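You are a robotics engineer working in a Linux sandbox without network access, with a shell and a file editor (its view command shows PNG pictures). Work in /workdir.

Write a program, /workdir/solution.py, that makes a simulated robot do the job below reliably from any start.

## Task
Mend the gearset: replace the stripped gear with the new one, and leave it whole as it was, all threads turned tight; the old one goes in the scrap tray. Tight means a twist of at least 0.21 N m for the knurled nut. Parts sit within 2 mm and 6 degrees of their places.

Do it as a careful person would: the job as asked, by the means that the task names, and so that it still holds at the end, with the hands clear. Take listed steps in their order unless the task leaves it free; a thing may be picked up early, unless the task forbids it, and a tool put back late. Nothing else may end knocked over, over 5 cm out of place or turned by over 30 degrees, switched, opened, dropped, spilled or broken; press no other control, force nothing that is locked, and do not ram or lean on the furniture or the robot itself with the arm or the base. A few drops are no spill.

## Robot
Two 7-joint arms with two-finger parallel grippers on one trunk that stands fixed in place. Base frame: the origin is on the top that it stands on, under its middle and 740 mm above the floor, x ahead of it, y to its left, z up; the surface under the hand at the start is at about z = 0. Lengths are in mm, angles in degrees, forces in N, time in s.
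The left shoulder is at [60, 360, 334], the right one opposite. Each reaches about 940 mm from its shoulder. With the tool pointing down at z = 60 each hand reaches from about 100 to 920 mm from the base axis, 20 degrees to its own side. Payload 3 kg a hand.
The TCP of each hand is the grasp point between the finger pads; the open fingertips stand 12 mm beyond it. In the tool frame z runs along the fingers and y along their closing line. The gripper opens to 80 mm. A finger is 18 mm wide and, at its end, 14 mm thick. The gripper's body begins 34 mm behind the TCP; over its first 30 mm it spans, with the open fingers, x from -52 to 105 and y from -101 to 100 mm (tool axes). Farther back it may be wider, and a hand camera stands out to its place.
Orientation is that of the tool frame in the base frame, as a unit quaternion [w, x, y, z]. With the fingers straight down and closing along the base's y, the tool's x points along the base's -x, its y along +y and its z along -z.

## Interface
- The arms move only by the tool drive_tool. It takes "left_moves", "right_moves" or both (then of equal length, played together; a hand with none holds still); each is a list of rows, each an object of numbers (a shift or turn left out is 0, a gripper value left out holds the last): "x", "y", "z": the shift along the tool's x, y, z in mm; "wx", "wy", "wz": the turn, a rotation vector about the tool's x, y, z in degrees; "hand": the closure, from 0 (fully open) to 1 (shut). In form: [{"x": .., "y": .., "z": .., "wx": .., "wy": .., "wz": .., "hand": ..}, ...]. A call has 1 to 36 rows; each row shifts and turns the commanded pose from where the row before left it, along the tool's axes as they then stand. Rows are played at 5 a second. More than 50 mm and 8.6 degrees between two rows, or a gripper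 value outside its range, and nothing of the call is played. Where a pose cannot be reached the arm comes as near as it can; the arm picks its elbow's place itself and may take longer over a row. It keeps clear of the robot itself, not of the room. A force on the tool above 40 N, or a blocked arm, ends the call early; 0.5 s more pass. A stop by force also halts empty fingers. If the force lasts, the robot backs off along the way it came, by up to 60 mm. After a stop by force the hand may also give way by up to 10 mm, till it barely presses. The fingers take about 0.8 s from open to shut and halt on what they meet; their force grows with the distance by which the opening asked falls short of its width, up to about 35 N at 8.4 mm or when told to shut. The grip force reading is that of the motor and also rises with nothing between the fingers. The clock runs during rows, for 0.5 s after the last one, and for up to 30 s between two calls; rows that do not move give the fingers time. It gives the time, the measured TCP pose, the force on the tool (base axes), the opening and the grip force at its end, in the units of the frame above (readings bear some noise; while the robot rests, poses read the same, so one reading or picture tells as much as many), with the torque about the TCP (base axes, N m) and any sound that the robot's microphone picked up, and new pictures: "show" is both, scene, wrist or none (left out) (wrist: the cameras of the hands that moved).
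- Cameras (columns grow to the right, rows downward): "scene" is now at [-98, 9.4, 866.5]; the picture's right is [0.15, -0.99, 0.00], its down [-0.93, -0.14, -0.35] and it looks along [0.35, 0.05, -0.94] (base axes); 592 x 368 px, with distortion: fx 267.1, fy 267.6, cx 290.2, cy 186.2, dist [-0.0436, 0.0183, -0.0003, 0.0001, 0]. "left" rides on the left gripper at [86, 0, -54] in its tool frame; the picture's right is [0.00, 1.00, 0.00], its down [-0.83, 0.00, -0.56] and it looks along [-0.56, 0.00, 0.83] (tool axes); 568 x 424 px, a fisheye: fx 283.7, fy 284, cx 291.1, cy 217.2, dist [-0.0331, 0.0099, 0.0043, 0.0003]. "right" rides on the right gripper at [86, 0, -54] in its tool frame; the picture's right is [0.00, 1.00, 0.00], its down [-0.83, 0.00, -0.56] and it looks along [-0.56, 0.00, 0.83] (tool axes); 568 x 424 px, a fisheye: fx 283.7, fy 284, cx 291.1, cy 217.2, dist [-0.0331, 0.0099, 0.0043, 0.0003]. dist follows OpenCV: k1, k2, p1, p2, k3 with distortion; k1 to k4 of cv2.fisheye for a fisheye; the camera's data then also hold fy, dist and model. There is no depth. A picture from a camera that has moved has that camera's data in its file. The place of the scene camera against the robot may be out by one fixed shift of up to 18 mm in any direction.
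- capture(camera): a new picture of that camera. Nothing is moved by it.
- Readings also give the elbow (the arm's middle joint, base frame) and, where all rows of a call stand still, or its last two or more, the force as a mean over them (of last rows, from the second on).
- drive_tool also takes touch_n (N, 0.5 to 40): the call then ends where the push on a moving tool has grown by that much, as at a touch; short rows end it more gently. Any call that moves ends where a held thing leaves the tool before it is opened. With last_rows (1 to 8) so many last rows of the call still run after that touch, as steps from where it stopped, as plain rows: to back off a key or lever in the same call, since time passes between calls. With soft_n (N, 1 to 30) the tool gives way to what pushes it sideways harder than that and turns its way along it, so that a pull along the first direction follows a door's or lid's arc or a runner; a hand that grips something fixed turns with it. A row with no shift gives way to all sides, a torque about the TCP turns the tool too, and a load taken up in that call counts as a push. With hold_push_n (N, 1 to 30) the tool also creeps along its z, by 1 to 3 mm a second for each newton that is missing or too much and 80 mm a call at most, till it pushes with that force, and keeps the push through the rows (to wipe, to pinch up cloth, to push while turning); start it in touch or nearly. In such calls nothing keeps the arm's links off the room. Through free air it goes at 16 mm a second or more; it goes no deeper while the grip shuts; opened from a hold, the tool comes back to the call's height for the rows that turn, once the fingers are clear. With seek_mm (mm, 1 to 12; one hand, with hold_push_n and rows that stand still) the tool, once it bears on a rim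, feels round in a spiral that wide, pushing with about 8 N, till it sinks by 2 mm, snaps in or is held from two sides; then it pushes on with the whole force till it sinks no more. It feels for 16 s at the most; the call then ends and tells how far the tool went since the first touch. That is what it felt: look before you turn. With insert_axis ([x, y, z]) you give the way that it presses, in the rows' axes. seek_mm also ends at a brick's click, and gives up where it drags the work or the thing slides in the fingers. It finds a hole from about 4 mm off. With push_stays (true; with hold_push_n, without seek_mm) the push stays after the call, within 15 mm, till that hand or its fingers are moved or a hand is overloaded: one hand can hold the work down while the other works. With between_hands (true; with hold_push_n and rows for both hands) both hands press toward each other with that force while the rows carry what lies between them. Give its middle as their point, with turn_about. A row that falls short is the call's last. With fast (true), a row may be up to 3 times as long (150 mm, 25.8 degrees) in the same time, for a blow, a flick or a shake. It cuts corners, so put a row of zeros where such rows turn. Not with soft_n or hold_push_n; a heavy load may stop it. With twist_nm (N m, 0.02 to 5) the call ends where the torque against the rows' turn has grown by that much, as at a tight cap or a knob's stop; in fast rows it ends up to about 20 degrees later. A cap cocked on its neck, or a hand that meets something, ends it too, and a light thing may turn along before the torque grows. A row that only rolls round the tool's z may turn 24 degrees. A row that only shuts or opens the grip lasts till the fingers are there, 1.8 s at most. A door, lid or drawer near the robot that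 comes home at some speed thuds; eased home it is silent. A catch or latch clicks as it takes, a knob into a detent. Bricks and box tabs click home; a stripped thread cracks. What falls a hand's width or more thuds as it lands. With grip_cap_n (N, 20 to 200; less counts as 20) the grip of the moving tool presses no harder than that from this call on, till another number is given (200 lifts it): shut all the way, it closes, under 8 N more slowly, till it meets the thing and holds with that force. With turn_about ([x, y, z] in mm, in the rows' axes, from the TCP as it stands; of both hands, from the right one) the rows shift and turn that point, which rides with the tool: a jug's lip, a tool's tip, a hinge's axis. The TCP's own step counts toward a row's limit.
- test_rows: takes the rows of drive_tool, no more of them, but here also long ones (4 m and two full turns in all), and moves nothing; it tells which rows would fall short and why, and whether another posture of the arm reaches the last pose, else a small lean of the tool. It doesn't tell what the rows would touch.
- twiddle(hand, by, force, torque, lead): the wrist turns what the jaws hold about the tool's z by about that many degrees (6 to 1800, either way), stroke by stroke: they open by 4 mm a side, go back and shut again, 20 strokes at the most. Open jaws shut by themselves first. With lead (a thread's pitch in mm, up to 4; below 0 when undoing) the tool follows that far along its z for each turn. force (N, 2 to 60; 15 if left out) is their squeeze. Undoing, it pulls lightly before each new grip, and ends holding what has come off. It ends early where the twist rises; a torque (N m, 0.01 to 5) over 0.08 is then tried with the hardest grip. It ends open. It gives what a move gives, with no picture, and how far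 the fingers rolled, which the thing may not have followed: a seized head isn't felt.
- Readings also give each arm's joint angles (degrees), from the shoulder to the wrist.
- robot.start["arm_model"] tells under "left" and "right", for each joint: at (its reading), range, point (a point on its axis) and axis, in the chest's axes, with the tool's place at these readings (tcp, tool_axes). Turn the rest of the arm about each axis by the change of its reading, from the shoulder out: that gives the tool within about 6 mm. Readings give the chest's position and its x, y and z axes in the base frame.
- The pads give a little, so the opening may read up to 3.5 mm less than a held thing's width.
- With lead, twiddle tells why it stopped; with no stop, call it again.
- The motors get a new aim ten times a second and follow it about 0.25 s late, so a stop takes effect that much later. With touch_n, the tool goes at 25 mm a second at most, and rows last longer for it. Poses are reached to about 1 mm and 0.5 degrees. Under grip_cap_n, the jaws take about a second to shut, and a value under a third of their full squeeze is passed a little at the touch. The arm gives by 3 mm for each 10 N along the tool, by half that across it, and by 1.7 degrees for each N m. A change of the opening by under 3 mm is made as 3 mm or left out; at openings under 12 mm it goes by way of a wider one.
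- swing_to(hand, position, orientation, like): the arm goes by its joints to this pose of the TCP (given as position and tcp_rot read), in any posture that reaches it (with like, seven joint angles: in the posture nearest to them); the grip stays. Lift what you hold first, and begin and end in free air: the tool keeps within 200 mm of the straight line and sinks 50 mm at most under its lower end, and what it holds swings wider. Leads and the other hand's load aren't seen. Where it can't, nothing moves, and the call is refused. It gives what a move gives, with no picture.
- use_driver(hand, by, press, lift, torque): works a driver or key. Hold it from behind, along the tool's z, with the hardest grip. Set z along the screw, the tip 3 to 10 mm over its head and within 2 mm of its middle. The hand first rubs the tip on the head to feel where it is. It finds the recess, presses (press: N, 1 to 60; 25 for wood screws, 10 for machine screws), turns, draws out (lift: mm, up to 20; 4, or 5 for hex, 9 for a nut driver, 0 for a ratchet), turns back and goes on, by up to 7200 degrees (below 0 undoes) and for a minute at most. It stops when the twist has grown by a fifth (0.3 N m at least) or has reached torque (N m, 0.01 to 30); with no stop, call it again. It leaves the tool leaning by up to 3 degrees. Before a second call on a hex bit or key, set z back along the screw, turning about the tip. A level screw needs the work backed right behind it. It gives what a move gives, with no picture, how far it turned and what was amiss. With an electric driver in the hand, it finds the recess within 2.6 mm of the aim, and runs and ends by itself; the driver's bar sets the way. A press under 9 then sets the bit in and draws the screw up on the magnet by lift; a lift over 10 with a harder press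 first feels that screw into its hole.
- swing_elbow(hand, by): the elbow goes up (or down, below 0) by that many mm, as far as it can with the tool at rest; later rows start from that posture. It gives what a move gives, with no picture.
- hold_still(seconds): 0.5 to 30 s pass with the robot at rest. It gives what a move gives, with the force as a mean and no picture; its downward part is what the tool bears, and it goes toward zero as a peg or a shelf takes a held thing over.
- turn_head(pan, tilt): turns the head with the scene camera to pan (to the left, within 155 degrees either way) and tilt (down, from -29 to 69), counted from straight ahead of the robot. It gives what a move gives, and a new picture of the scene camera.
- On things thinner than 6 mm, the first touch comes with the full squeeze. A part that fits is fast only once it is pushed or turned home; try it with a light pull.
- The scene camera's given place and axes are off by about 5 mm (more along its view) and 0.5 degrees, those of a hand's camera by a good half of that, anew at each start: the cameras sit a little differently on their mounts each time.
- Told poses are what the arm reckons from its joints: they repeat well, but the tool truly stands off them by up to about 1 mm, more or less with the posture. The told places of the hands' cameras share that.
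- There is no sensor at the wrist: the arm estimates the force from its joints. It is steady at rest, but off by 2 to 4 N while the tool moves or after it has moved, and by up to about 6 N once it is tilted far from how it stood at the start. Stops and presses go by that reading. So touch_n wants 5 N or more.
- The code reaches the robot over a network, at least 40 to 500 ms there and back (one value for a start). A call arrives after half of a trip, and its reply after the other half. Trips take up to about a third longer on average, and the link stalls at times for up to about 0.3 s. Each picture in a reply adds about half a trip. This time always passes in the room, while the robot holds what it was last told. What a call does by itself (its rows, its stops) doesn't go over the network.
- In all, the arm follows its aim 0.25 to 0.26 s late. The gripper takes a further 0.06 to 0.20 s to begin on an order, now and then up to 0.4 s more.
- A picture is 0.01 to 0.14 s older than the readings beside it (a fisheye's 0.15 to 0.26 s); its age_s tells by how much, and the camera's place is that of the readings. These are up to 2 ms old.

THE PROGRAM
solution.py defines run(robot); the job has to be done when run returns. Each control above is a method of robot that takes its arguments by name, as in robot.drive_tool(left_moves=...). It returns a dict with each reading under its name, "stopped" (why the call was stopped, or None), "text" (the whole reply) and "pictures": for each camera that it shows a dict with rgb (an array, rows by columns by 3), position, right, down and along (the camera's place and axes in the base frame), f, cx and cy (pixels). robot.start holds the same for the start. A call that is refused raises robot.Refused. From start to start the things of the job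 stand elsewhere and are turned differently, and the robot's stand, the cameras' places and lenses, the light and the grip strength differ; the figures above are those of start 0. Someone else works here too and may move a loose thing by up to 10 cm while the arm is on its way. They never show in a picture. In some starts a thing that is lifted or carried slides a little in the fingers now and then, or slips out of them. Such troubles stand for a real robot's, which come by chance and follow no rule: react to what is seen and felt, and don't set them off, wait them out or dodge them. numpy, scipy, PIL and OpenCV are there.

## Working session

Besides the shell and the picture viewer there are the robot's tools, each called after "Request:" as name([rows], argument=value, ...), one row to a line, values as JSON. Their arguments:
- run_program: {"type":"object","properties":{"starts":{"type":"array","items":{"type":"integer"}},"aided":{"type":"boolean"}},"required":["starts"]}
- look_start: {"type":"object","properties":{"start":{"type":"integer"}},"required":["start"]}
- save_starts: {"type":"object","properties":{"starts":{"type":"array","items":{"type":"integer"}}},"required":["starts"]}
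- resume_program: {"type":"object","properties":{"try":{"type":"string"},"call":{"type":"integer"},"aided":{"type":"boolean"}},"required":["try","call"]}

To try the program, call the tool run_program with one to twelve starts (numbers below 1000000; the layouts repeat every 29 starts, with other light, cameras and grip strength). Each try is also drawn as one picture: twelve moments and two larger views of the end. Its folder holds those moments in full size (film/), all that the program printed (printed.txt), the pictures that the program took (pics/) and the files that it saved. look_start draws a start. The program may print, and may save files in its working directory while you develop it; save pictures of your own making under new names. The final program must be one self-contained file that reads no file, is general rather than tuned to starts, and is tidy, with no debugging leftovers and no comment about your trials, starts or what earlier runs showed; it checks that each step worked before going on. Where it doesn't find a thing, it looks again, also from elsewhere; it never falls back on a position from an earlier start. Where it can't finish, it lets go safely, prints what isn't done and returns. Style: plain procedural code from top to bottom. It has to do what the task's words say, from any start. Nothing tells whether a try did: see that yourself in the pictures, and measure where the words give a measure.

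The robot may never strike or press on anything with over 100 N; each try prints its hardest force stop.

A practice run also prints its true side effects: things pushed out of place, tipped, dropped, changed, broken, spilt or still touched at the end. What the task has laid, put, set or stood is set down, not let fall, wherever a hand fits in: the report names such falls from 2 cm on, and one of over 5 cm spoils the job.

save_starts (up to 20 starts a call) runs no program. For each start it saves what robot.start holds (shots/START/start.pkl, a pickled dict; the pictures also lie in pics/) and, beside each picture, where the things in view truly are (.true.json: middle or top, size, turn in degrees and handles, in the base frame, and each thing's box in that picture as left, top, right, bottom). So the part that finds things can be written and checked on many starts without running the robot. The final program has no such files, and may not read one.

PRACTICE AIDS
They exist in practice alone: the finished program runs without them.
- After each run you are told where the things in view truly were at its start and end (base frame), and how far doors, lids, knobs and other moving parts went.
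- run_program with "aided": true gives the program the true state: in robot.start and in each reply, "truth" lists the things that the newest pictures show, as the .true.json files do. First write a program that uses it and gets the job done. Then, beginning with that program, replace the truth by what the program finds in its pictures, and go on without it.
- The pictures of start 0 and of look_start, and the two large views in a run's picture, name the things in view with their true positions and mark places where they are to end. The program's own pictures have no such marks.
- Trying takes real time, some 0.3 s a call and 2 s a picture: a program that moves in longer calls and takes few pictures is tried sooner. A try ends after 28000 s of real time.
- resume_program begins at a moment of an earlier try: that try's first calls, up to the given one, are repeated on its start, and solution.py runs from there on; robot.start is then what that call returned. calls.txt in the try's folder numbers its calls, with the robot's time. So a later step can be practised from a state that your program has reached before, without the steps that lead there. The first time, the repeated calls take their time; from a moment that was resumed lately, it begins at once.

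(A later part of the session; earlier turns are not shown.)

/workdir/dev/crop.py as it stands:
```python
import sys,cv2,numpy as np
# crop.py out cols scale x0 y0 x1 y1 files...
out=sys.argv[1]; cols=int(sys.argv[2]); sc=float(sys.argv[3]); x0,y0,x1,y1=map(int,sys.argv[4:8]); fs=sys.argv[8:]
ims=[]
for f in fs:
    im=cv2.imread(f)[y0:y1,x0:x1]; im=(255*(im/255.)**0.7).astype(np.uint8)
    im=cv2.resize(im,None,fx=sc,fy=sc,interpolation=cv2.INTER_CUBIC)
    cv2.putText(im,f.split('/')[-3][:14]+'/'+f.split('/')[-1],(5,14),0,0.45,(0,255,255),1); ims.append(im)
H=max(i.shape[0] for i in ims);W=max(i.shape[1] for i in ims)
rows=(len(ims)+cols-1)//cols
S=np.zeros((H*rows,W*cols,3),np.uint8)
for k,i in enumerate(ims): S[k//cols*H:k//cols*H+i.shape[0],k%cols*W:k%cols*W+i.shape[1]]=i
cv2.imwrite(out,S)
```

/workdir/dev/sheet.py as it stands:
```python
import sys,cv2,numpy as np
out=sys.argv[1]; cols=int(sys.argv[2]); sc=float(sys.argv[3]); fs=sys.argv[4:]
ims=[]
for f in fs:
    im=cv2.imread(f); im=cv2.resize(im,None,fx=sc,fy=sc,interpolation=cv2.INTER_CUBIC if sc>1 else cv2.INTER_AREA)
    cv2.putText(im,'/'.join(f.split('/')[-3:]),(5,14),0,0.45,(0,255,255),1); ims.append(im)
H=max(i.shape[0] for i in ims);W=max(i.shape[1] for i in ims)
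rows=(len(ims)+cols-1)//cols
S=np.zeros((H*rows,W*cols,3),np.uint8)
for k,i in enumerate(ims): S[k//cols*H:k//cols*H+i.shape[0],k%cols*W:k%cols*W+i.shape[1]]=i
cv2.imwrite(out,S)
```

```bash
cd /workdir; cat > dev/pr.py <<'E'
import sys,re
prev={}
for l in open(sys.argv[1]+'/printed.txt'):
    l=l.rstrip()
    if 'TRUTH' in l:
        i=l.index('['); T=eval(l[i:]); out=[]
        for k,t in enumerate(T):
            key=t[0]+(str(t[1][1]>0)+str(round(t[1][1]/20)) if t[0]=='planet gear' else '')
            if prev.get(key)!=t: out.append(t)
            prev[key]=t
        print(l[:i],out)
    else: print(l[:330])
E
python3 dev/pr.py runs/005_start3; ls runs/005_start3/pics/*.png | wc -l;  python3 dev/sheet.py dev/a.png 4 0.8 $(ls runs/005_start3/pics/*right.png | tail -n 20)
```

```text
   t=217.2 p=[448.9, 381.1, 379.8] q=[0.0, -0.003, 1.0, -0.001] F=[0.3, 0.2, 0.3] M=[-0.13, -0.22, 0.02] w=80.0 g=0.0 j=[-4.0, -30.0, 0.8, 141.2, 0.5, 68.7, -3.3] stop=None
   t=218.6 p=[245.4, -40.6, 177.8] q=[-0.017, 1.0, 0.013, 0.008] F=[-0.7, -0.9, -1.7] M=[0.14, -0.05, -0.13] w=32.8 g=28.9 j=[47.3, -15.5, 14.0, 162.5, 7.6, 30.5, -127.0] stop=None
   t=221.8 p=[244.4, -40.1, 180.3] q=[-0.001, 0.71, -0.704, 0.001] F=[-0.7, -0.1, -0.8] M=[0.05, -0.05, -0.04] w=32.8 g=28.3 j=[33.5, -16.6, 29.2, 160.7, 13.9, 34.6, -40.2] stop=None
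   t=225.1 p=[244.2, -40.4, 180.8] q=[0.0, -0.004, 1.0, -0.001] F=[0.2, -0.3, -1.1] M=[-0.03, -0.01, -0.19] w=32.8 g=28.4 j=[18.6, -20.1, 45.8, 160.0, 24.1, 36.8, 42.4] stop=None
   TRUTH nut held  [('new gear', [312.0, -197.0, 7.0], 161.0, 0), ('planet gear', [263.0, -71.0, 72.0], -90.0, 0), ('planet gear', [263.0, -9.0, 72.0], -90.0, 0), ('retainer plate', [236.0, -40.0, 87.0], -90.0, 0), ('spacer sleeve', [245.0, -40.0, 103.0], -90.0, 0), ('knurled nut', [245.0, -40.0, 176.0], 91.0, 2), ('stripped gear', [209.0, -40.0, 72.0], -90.0, 0)]
   t=227.4 p=[349.2, 110.9, 180.9] q=[0.001, -0.001, 1.0, -0.002] F=[0.2, -1.1, -0.7] M=[0.13, -0.01, -0.15] w=32.8 g=28.9 j=[12.1, 18.8, 46.9, 125.5, -20.3, 43.4, 72.5] stop=None
   t=229.0 p=[349.2, 111.0, 20.0] q=[0.001, -0.002, 1.0, -0.001] F=[-0.7, -0.2, -0.6] M=[0.02, -0.1, -0.04] w=32.8 g=28.6 j=[26.7, 38.9, 28.5, 121.9, -39.3, 28.6, 85.2] stop=None
   TRUTH nut held low  [('knurled nut', [349.0, 111.0, 15.0], 90.0, 2)]
   t=231.7 p=[349.0, 110.8, 12.0] q=[0.0, -0.002, 1.0, 0.0] F=[-0.2, 1.1, 0.5] M=[-0.15, -0.04, 0.01] w=32.8 g=29.1 j=[26.2, 40.4, 28.8, 121.3, -41.2, 28.3, 86.4] stop=stopped in row 7 (right hand): the force on the tool changed by as much as was asked; the commanded pose now lies on the row's line, as far along as the tool got
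   resync ['time_s: 231.7']
   TEXT ["right joints allow a turn about the tool's z of: [100.0, -310.0]", "stopped in row 7 (right hand): the force on the tool changed by as much as was asked; the commanded pose now lies on the row's line, as far along as the tool got"]
   t=232.9 p=[349.1, 110.8, 12.0] q=[0.0, -0.002, 1.0, 0.0] F=[0.0, 1.0, 0.3] M=[-0.17, -0.07, -0.01] w=49.8 g=0.1 j=[26.2, 40.4, 28.8, 121.3, -41.2, 28.3, 86.4] stop=None
   TRUTH nut released  [('knurled nut', [350.0, 111.0, 7.0], 90.0, 0)]
   t=234.6 p=[349.5, 109.5, 60.0] q=[0.0, -0.002, 1.0, 0.0] F=[-1.2, 0.8, 0.0] M=[0.0, -0.13, -0.29] w=49.8 g=0.1 j=[22.3, 33.9, 33.7, 124.1, -35.9, 31.8, 82.7] stop=None
   TRUTH nut 60  []
   t=236.6 p=[350.2, 109.7, 179.4] q=[0.0, -0.002, 1.0, 0.001] F=[1.8, 0.2, -2.8] M=[0.01, 0.18, -0.05] w=49.8 g=0.0 j=[13.1, 18.4, 45.7, 125.8, -19.5, 42.6, 71.6] stop=None
   t=238.5 p=[245.4, -40.4, 149.6] q=[0.001, -0.001, 1.0, 0.001] F=[0.6, 0.1, -1.3] M=[0.12, 0.09, -0.09] w=39.8 g=0.0 j=[12.0, -14.0, 52.8, 161.0, 23.1, 29.5, 43.4] stop=None
   TRUTH sleeve on  []
   t=240.4 p=[244.3, -40.2, 108.5] q=[0.0, -0.002, 1.0, 0.0] F=[0.5, 0.1, -0.1] M=[0.02, 0.01, -0.04] w=39.8 g=0.0 j=[1.7, -1.7, 59.4, 161.8, 4.4, 19.2, 56.7] stop=None
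   TRUTH sleeve at  []
   t=242.4 p=[244.4, -40.3, 108.5] q=[0.0, -0.002, 1.0, 0.0] F=[0.3, 0.3, -0.1] M=[0.01, 0.0, -0.03] w=20.4 g=29.2 j=[1.8, -1.7, 59.3, 161.8, 4.6, 19.1, 56.6] stop=None
   TRUTH sleeve gripped  []
   t=244.9 p=[244.8, -39.4, 150.6] q=[0.0, -0.002, 1.0, 0.001] F=[0.2, 0.9, -0.8] M=[-0.17, 0.12, -0.17] w=20.4 g=29.0 j=[11.7, -14.3, 53.2, 160.8, 23.4, 29.9, 43.4] stop=None
   TRUTH sleeve held  [('spacer sleeve', [245.0, -39.0, 145.0], -90.0, 0)]
   t=246.4 p=[245.2, -40.4, 180.0] q=[0.0, -0.002, 1.0, 0.0] F=[-1.0, -0.3, -2.0] M=[0.0, -0.19, -0.12] w=20.4 g=28.6 j=[15.3, -21.0, 49.3, 159.9, 26.7, 37.2, 40.6] stop=None
   t=248.4 p=[349.7, 190.1, 179.4] q=[-0.001, -0.002, 1.0, 0.0] F=[0.5, -0.7, -0.2] M=[0.06, 0.07, -0.04] w=20.4 g=28.5 j=[20.4, 31.8, 45.8, 109.5, -29.0, 51.0, 80.6] stop=None
   t=250.0 p=[349.5, 190.3, 21.6] q=[0.0, -0.002, 1.0, 0.001] F=[-0.7, 0.4, -0.5] M=[0.02, -0.01, -0.02] w=20.4 g=28.6 j=[29.1, 48.6, 33.9, 106.3, -42.4, 38.4, 88.4] stop=None
   TRUTH sleeve held low  [('spacer sleeve', [350.0, 190.0, 16.0], -90.0, 0)]
   t=252.7 p=[350.9, 190.0, 13.4] q=[0.0, -0.002, 1.0, 0.0] F=[-0.4, 1.7, -0.2] M=[-0.25, -0.01, 0.09] w=20.4 g=29.1 j=[29.6, 49.6, 33.2, 105.8, -42.7, 37.8, 88.4] stop=stopped in row 7 (right hand): the force on the tool changed by as much as was asked; the commanded pose now lies on the row's line, as far along as the tool got
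   resync ['time_s: 252.7']
   TEXT ["right joints allow a turn about the tool's z of: [90.0, -310.0]", "stopped in row 7 (right hand): the force on the tool changed by as much as was asked; the commanded pose now lies on the row's line, as far along as the tool got"]
   t=254.1 p=[349.8, 190.2, 13.4] q=[0.0, -0.002, 1.0, 0.0] F=[0.6, 0.2, 0.3] M=[-0.06, 0.08, 0.09] w=40.2 g=0.1 j=[29.6, 49.5, 33.1, 105.9, -42.7, 37.8, 88.6] stop=None
   TRUTH sleeve released  [('spacer sleeve', [350.0, 190.0, 8.0], -90.0, 0)]
   t=255.8 p=[349.4, 189.5, 60.3] q=[0.001, -0.002, 1.0, 0.001] F=[1.0, -0.2, -0.4] M=[0.01, 0.16, -0.27] w=40.2 g=0.0 j=[27.2, 43.8, 36.4, 108.4, -39.0, 40.8, 86.5] stop=None
   TRUTH sleeve 60  []
   t=257.8 p=[348.4, 189.8, 179.8] q=[0.001, -0.002, 1.0, 0.0] F=[-0.7, 0.9, -0.1] M=[-0.08, -0.01, -0.19] w=40.2 g=0.1 j=[20.1, 31.7, 46.1, 109.7, -29.3, 50.9, 80.8] stop=None
   t=259.8 p=[243.3, -40.2, 150.2] q=[0.002, -0.002, 1.0, 0.004] F=[1.1, 0.4, -0.4] M=[0.16, 0.29, -0.05] w=44.2 g=0.0 j=[9.5, -15.5, 56.3, 161.1, 26.5, 29.9, 41.3] stop=None
   TRUTH ret on  []
   t=261.9 p=[243.1, -40.4, 96.4] q=[0.0, -0.001, 1.0, 0.0] F=[1.1, 0.1, -0.1] M=[0.05, 0.2, 0.09] w=44.2 g=0.0 j=[-5.8, 3.8, 63.1, 161.5, -11.7, 17.1, 68.4] stop=None
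   TRUTH ret at  []
   t=264.1 p=[243.3, -40.4, 96.4] q=[0.0, -0.002, 1.0, 0.0] F=[0.8, -0.2, -0.3] M=[0.11, 0.18, 0.09] w=27.4 g=29.0 j=[-5.8, 3.8, 63.1, 161.6, -11.6, 17.0, 68.1] stop=None
   TRUTH ret gripped  []
   t=267.0 p=[242.8, -40.4, 155.2] q=[0.0, -0.002, 1.0, 0.0] F=[0.7, -1.2, -0.3] M=[0.07, 0.09, -0.13] w=27.4 g=29.2 j=[6.0, -18.5, 60.4, 160.4, 30.7, 32.7, 38.4] stop=None
   TRUTH ret held  [('retainer plate', [236.0, -40.0, 146.0], -90.0, 0)]
   t=268.5 p=[242.8, -40.6, 180.2] q=[0.0, -0.002, 1.0, 0.001] F=[-0.8, 0.8, -2.7] M=[-0.15, -0.12, -0.1] w=27.4 g=29.8 j=[9.7, -24.1, 56.1, 159.6, 32.6, 39.1, 36.7] stop=None
   t=270.2 p=[260.3, 70.6, 180.9] q=[0.001, 0.0, 1.0, 0.0] F=[0.8, -0.7, 0.1] M=[0.08, 0.11, -0.11] w=0.0 g=22.4 j=[-12.5, 7.8, 76.7, 141.5, -12.7, 37.3, 74.3] stop=stopped in row 3 (right hand): the held thing left the tool; the commanded pose is now the measured one
   resync ['time_s: 270.2']
   t=272.4 p=[289.6, 249.7, 25.1] q=[0.001, 0.0, 1.0, -0.002] F=[0.2, 0.8, 0.0] M=[-0.08, -0.06, -0.09] w=0.0 g=22.3 j=[35.4, 53.5, 37.3, 98.8, -44.9, 43.9, 95.6] stop=None
   TRUTH ret held low  [('planet gear', [263.0, -9.0, 72.0], -89.0, 0), ('retainer plate', [255.0, 156.0, 16.0], 89.0, 158)]
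   t=275.1 p=[289.4, 250.1, 11.8] q=[0.001, 0.0, 1.0, 0.0] F=[1.1, 0.5, -0.4] M=[-0.01, -0.03, 0.01] w=0.0 g=22.4 j=[36.3, 54.9, 36.3, 98.1, -45.6, 42.8, 95.9] stop=None
   TEXT ["right joints allow a turn about the tool's z of: [70.0, -310.0]"]
   t=276.9 p=[289.7, 250.1, 11.8] q=[0.001, -0.001, 1.0, 0.0] F=[0.0, -0.3, 1.0] M=[0.01, -0.12, -0.04] w=45.2 g=0.1 j=[36.3, 54.9, 36.2, 98.1, -45.5, 42.8, 95.8] stop=None
   TRUTH ret released  []
   t=278.6 p=[289.8, 249.5, 60.2] q=[0.002, -0.001, 1.0, 0.0] F=[-0.4, 0.9, 0.4] M=[-0.08, -0.04, -0.14] w=45.2 g=0.0 j=[33.1, 50.0, 40.4, 100.5, -43.5, 46.3, 94.9] stop=None
   TRUTH ret 60  []
   t=280.5 p=[289.6, 249.2, 179.8] q=[0.001, 0.0, 1.0, 0.0] F=[1.9, 0.4, 0.7] M=[-0.1, 0.23, -0.14] w=45.2 g=0.1 j=[27.3, 38.7, 48.9, 101.8, -34.9, 55.7, 90.4] stop=None
   t=283.0 p=[244.9, -40.4, 150.0] q=[0.001, -0.001, 1.0, 0.003] F=[0.6, 0.3, -0.8] M=[-0.01, 0.17, -0.02] w=68.2 g=0.2 j=[4.3, -17.4, 62.0, 160.6, 30.9, 31.0, 38.1] stop=None
   TRUTH gears  []
   t=284.5 p=[209.2, -40.2, 140.1] q=[0.003, 0.0, 1.0, 0.001] F=[0.6, -2.0, 0.6] M=[0.33, 0.11, -0.03] w=68.2 g=0.0 j=[9.3, -18.6, 63.8, 163.1, 34.7, 29.8, 41.0] stop=None
   TRUTH gear on  []
   t=286.6 p=[209.1, -39.9, 95.2] q=[0.001, 0.0, 1.0, 0.001] F=[0.0, -0.2, 0.8] M=[0.02, -0.1, -0.11] w=68.2 g=0.0 j=[-25.0, -3.3, 93.2, 164.2, 11.8, 15.8, 56.8] stop=None
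   t=289.3 p=[209.2, -39.5, 80.7] q=[0.003, 0.0, 1.0, 0.002] F=[-0.2, -0.5, 2.8] M=[0.0, -0.1, -0.02] w=68.2 g=0.0 j=[-48.3, -8.4, 120.9, 162.8, 29.2, 14.4, 44.6] stop=stopped in row 9 (right hand): the force on the tool changed by as much as was asked; the commanded pose now lies on the row's line, as far along as the tool got
   resync ['time_s: 289.3']
   TEXT ["right joints allow a turn about the tool's z of: [100.0, -270.0]", "stopped in row 9 (right hand): the force on the tool changed by as much as was asked; the commanded pose now lies on the row's line, as far along as the tool got"]
   TRUTH gear at  []
22
```

View /workdir/dev/a.png

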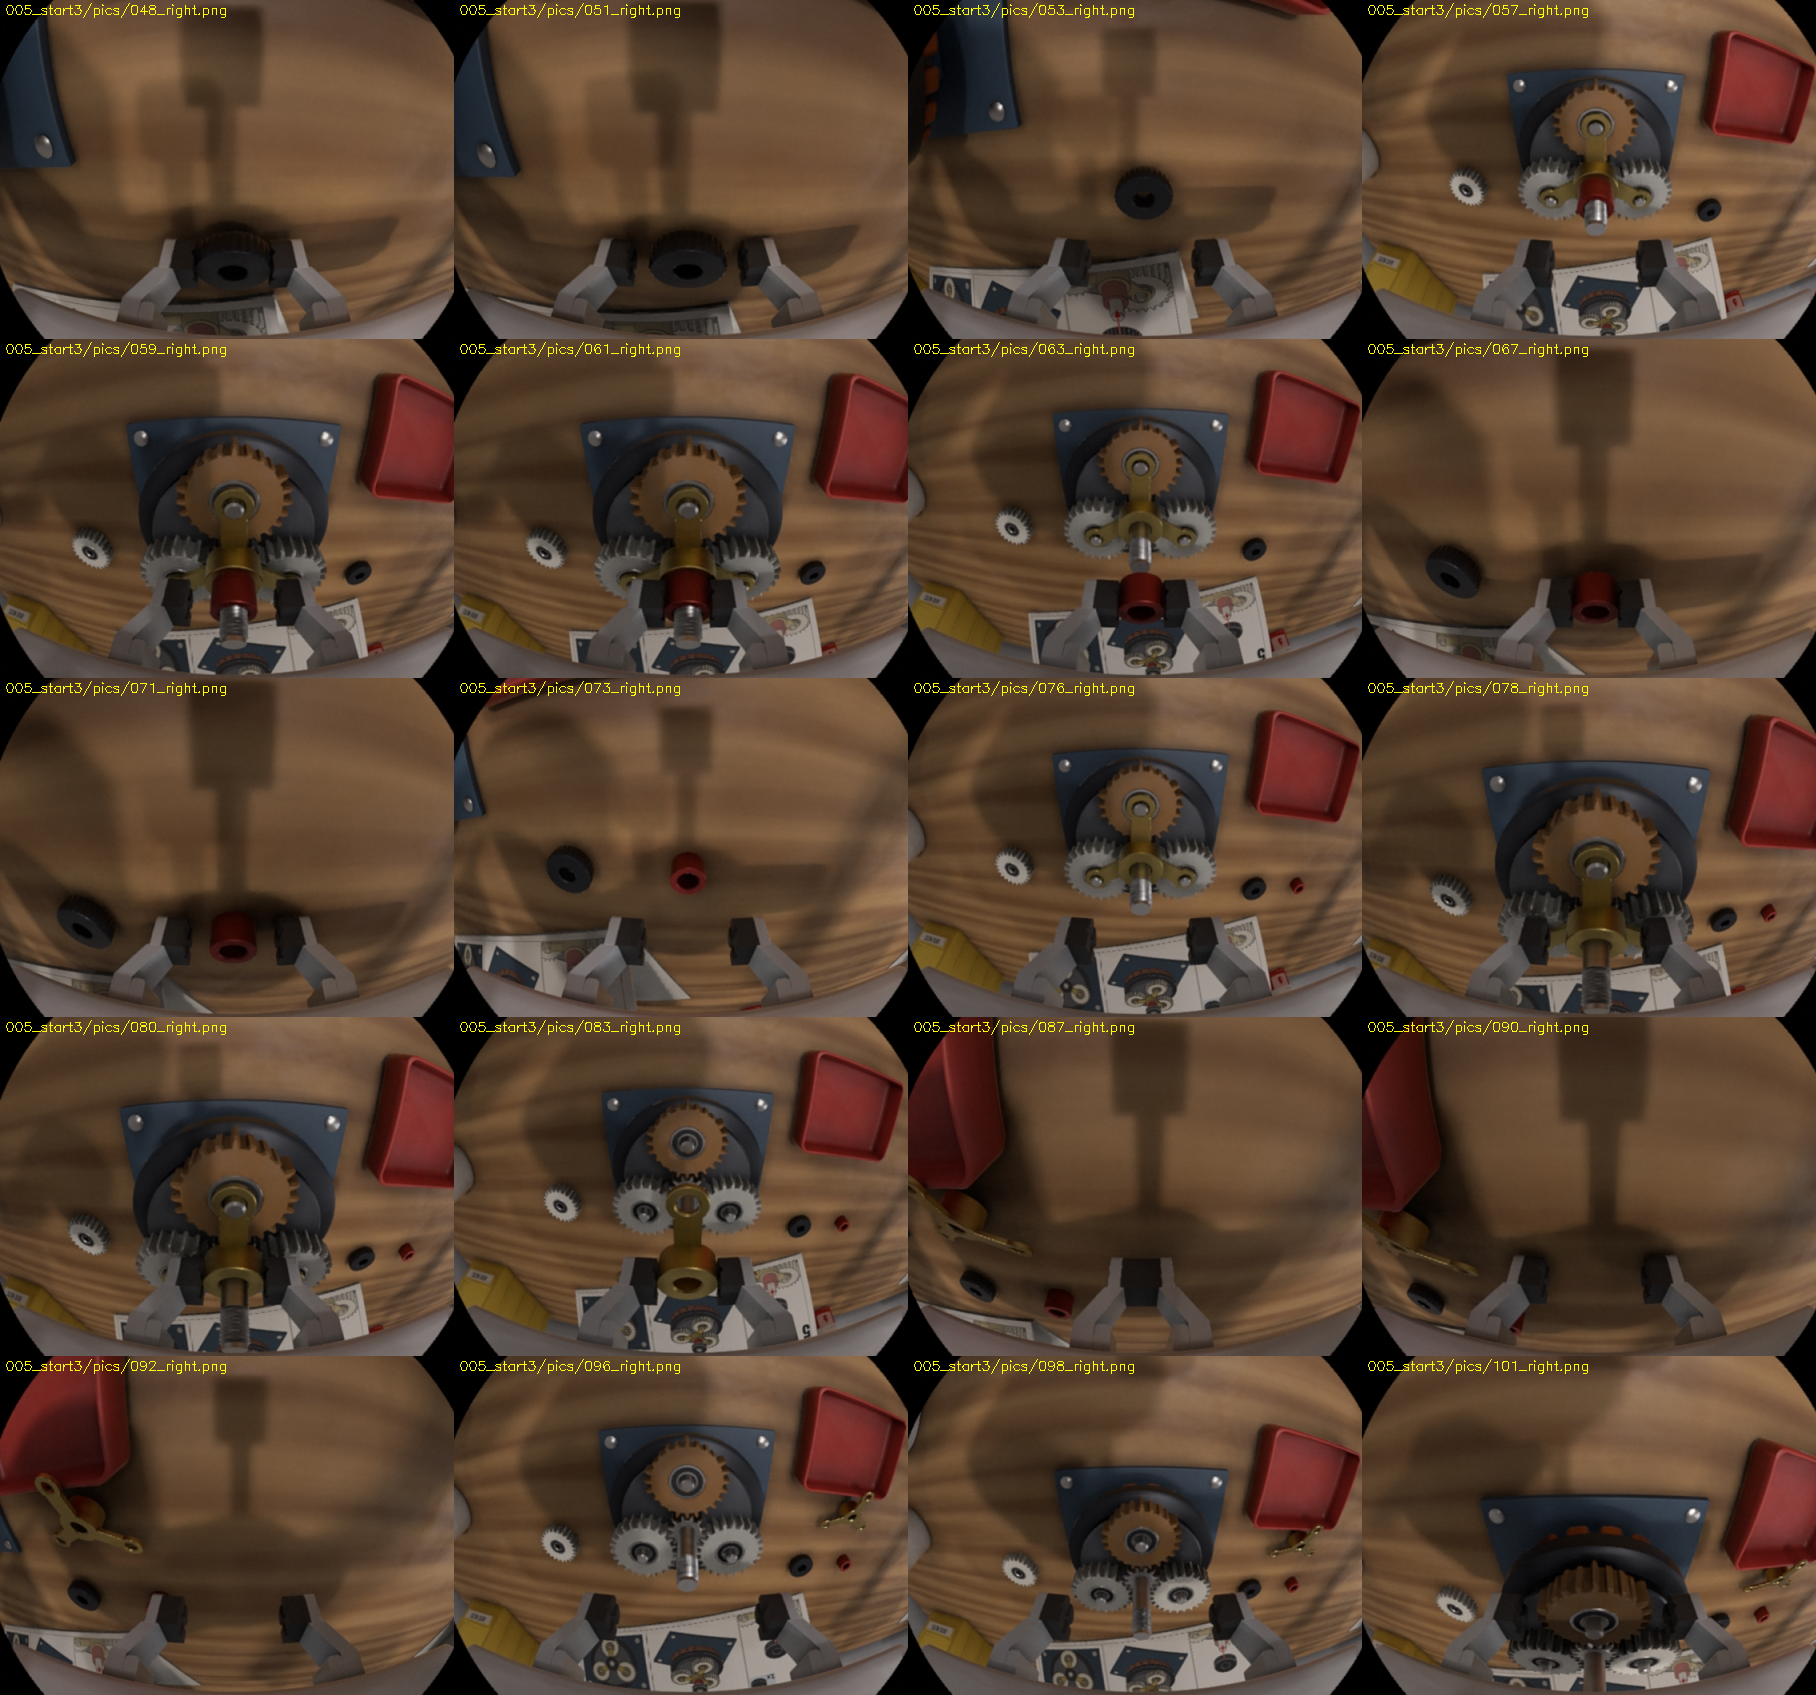

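```bash
cd /workdir; P=runs/005_start3/pics; python3 dev/crop.py dev/a.png 3 3.2 195 90 390 370 $P/063_right.png $P/083_right.png $P/096_right.png;  python3 dev/crop.py dev/b.png 3 3.2 195 130 390 424 $P/059_right.png $P/080_right.png $P/101_right.png
```

```text
(no output)
```

View /workdir/dev/a.png

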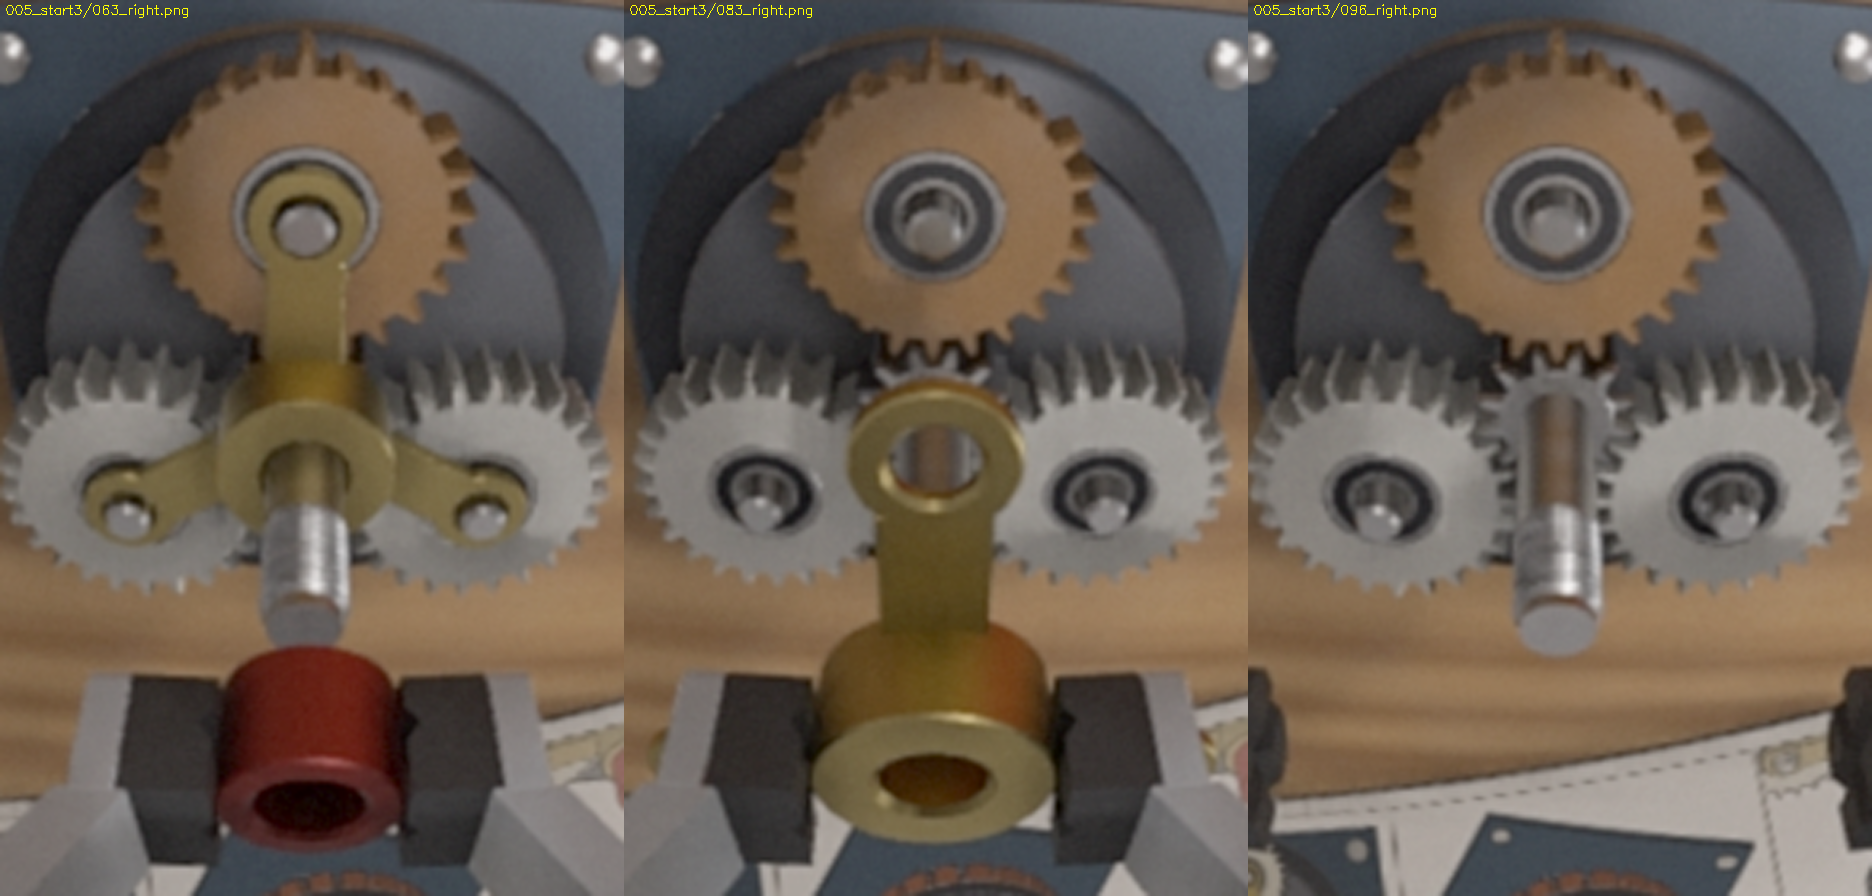

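View /workdir/dev/b.png

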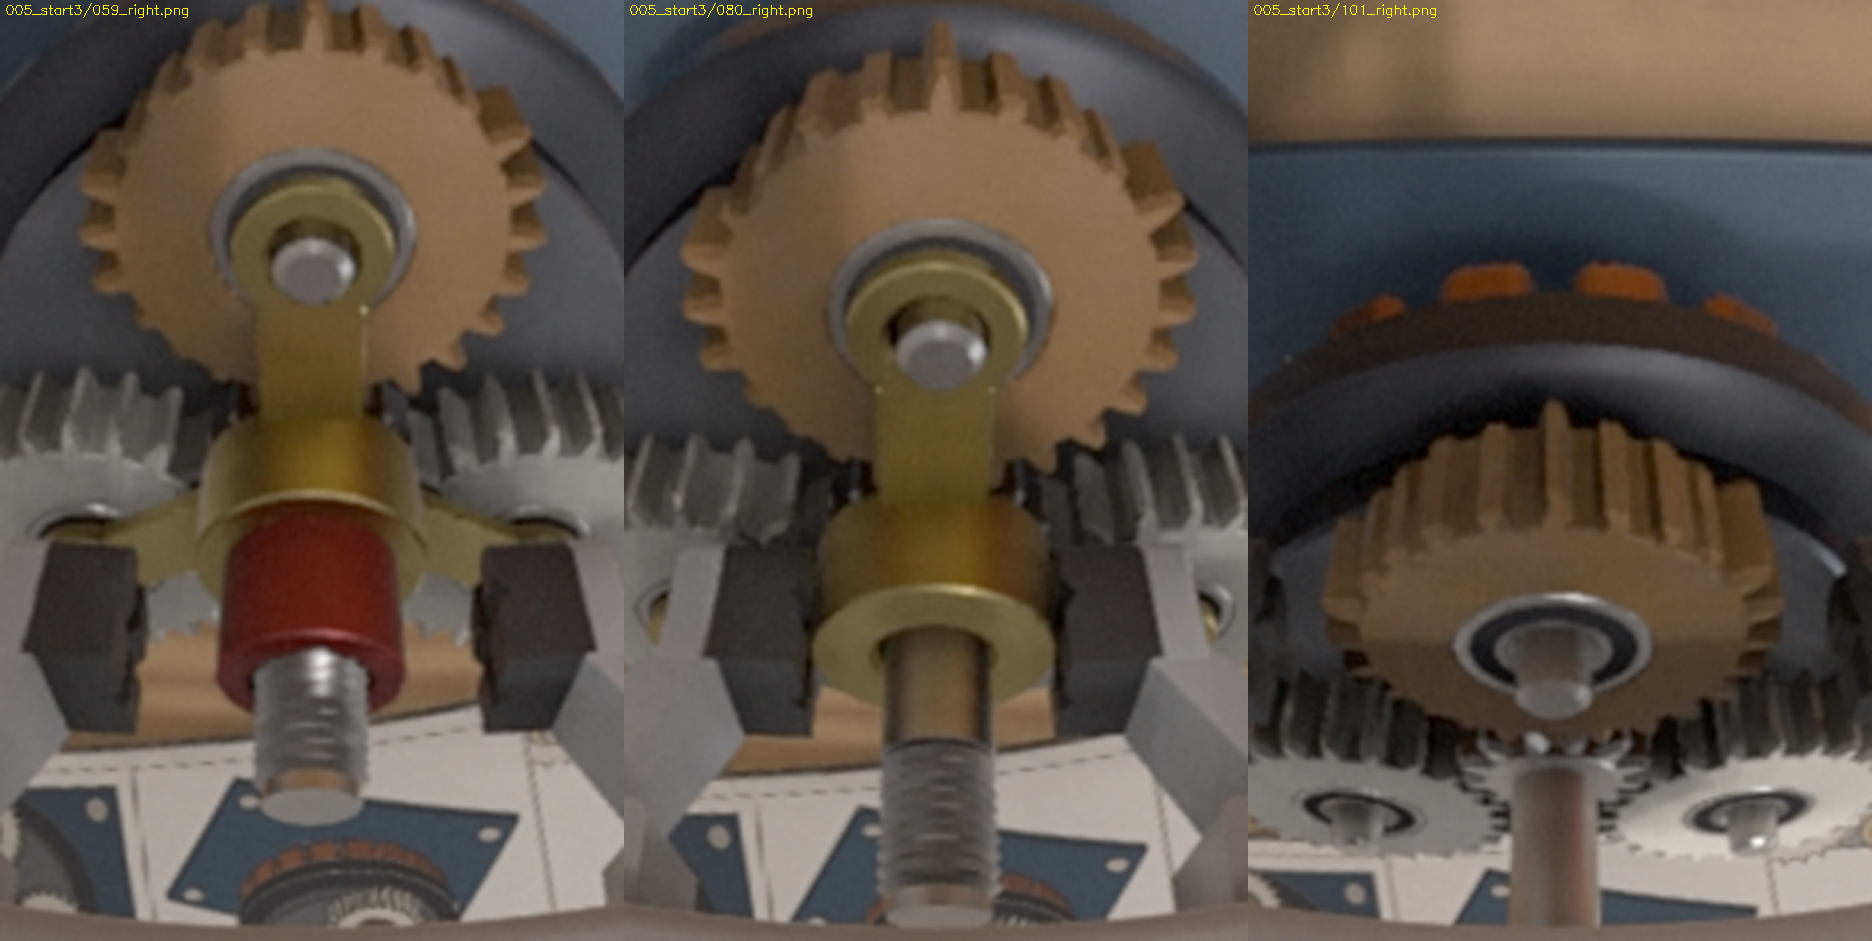

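```bash
cd /workdir; cat > dev/vis0.py <<'E'
import numpy as np, cv2, json, pickle
from scipy.spatial.transform import Rotation as Rot
def load(png):
    d=json.load(open(png[:-4]+'.json')); d['rgb']=cv2.imread(png)[:,:,::-1].copy()
    for k in('position','right','down','along','dist'): d[k]=np.array(d[k],float)
    return d
def camT(pic):
    T=np.eye(4); R=np.stack([pic['right'],pic['down'],pic['along']],1); u,_,v=np.linalg.svd(R); T[:3,:3]=u@v; T[:3,3]=pic['position']; return T
def proj_cam(pic,P):
    x,y,z=P[...,0],P[...,1],P[...,2]; k=pic['dist']
    if pic['model']=='fisheye':
        r=np.hypot(x,y)+1e-9; t=np.arctan2(r,z); t2=t*t
        s=t*(1+t2*(k[0]+t2*(k[1]+t2*(k[2]+t2*k[3]))))/r
        a,b=x*s,y*s
    else:
        z=np.maximum(z,1); x,y=x/z,y/z; r2=x*x+y*y; s=1+r2*(k[0]+r2*(k[1]+r2*k[4]))
        a=x*s+2*k[2]*x*y+k[3]*(r2+2*x*x); b=y*s+k[2]*(r2+2*y*y)+2*k[3]*x*y
    return np.stack([pic['f']*a+pic['cx'],pic['fy']*b+pic['cy']],-1)
def proj(pic,P,T=None):
    T=camT(pic) if T is None else T
    return proj_cam(pic,(P-T[:3,3])@T[:3,:3])
def ortho(pic,c,half,z,res,T=None):
    g=np.arange(-half,half+1e-6,res)
    X,Y=np.meshgrid(c[0]-g,c[1]-g,indexing='ij')
    uv=proj(pic,np.stack([X,Y,np.full_like(X,z)],-1),T).astype(np.float32)
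    return cv2.remap(pic['rgb'],uv[...,0],uv[...,1],cv2.INTER_CUBIC)
E
cat > dev/m1.py <<'E'
import sys; sys.path.insert(0,'dev')
from vis0 import *
def grid(im,half,res,st):
    im=(255*(im/255.)**0.7).astype(np.uint8)[:,:,::-1].copy()
    for g in np.arange(-(half//st)*st,half+1,st):
        p=int(round((g+half)/res))
        cv2.line(im,(p,0),(p,12),(0,255,255),1); cv2.line(im,(0,p),(12,p),(0,255,255),1)
        cv2.putText(im,str(int(-g)),(p-8,24),0,0.35,(0,255,255)); cv2.putText(im,str(int(-g)),(14,p+4),0,0.35,(0,255,255))
        for g2 in np.arange(-(half//st)*st,half+1,st): cv2.circle(im,(p,int(round((g2+half)/res))),1,(0,255,0),-1)
    return im
a=grid(ortho(load('runs/003_start3/pics/007_right.png'),(245,-40),100,6,100/450),100,100/450,10)
b=grid(ortho(load('runs/005_start3/pics/096_right.png'),(245,-40),70,79,70/450),70,70/450,10)
cv2.imwrite('dev/a.png',np.hstack([a,b]))
E
python3 dev/m1.py
```

```text
(no output)
```

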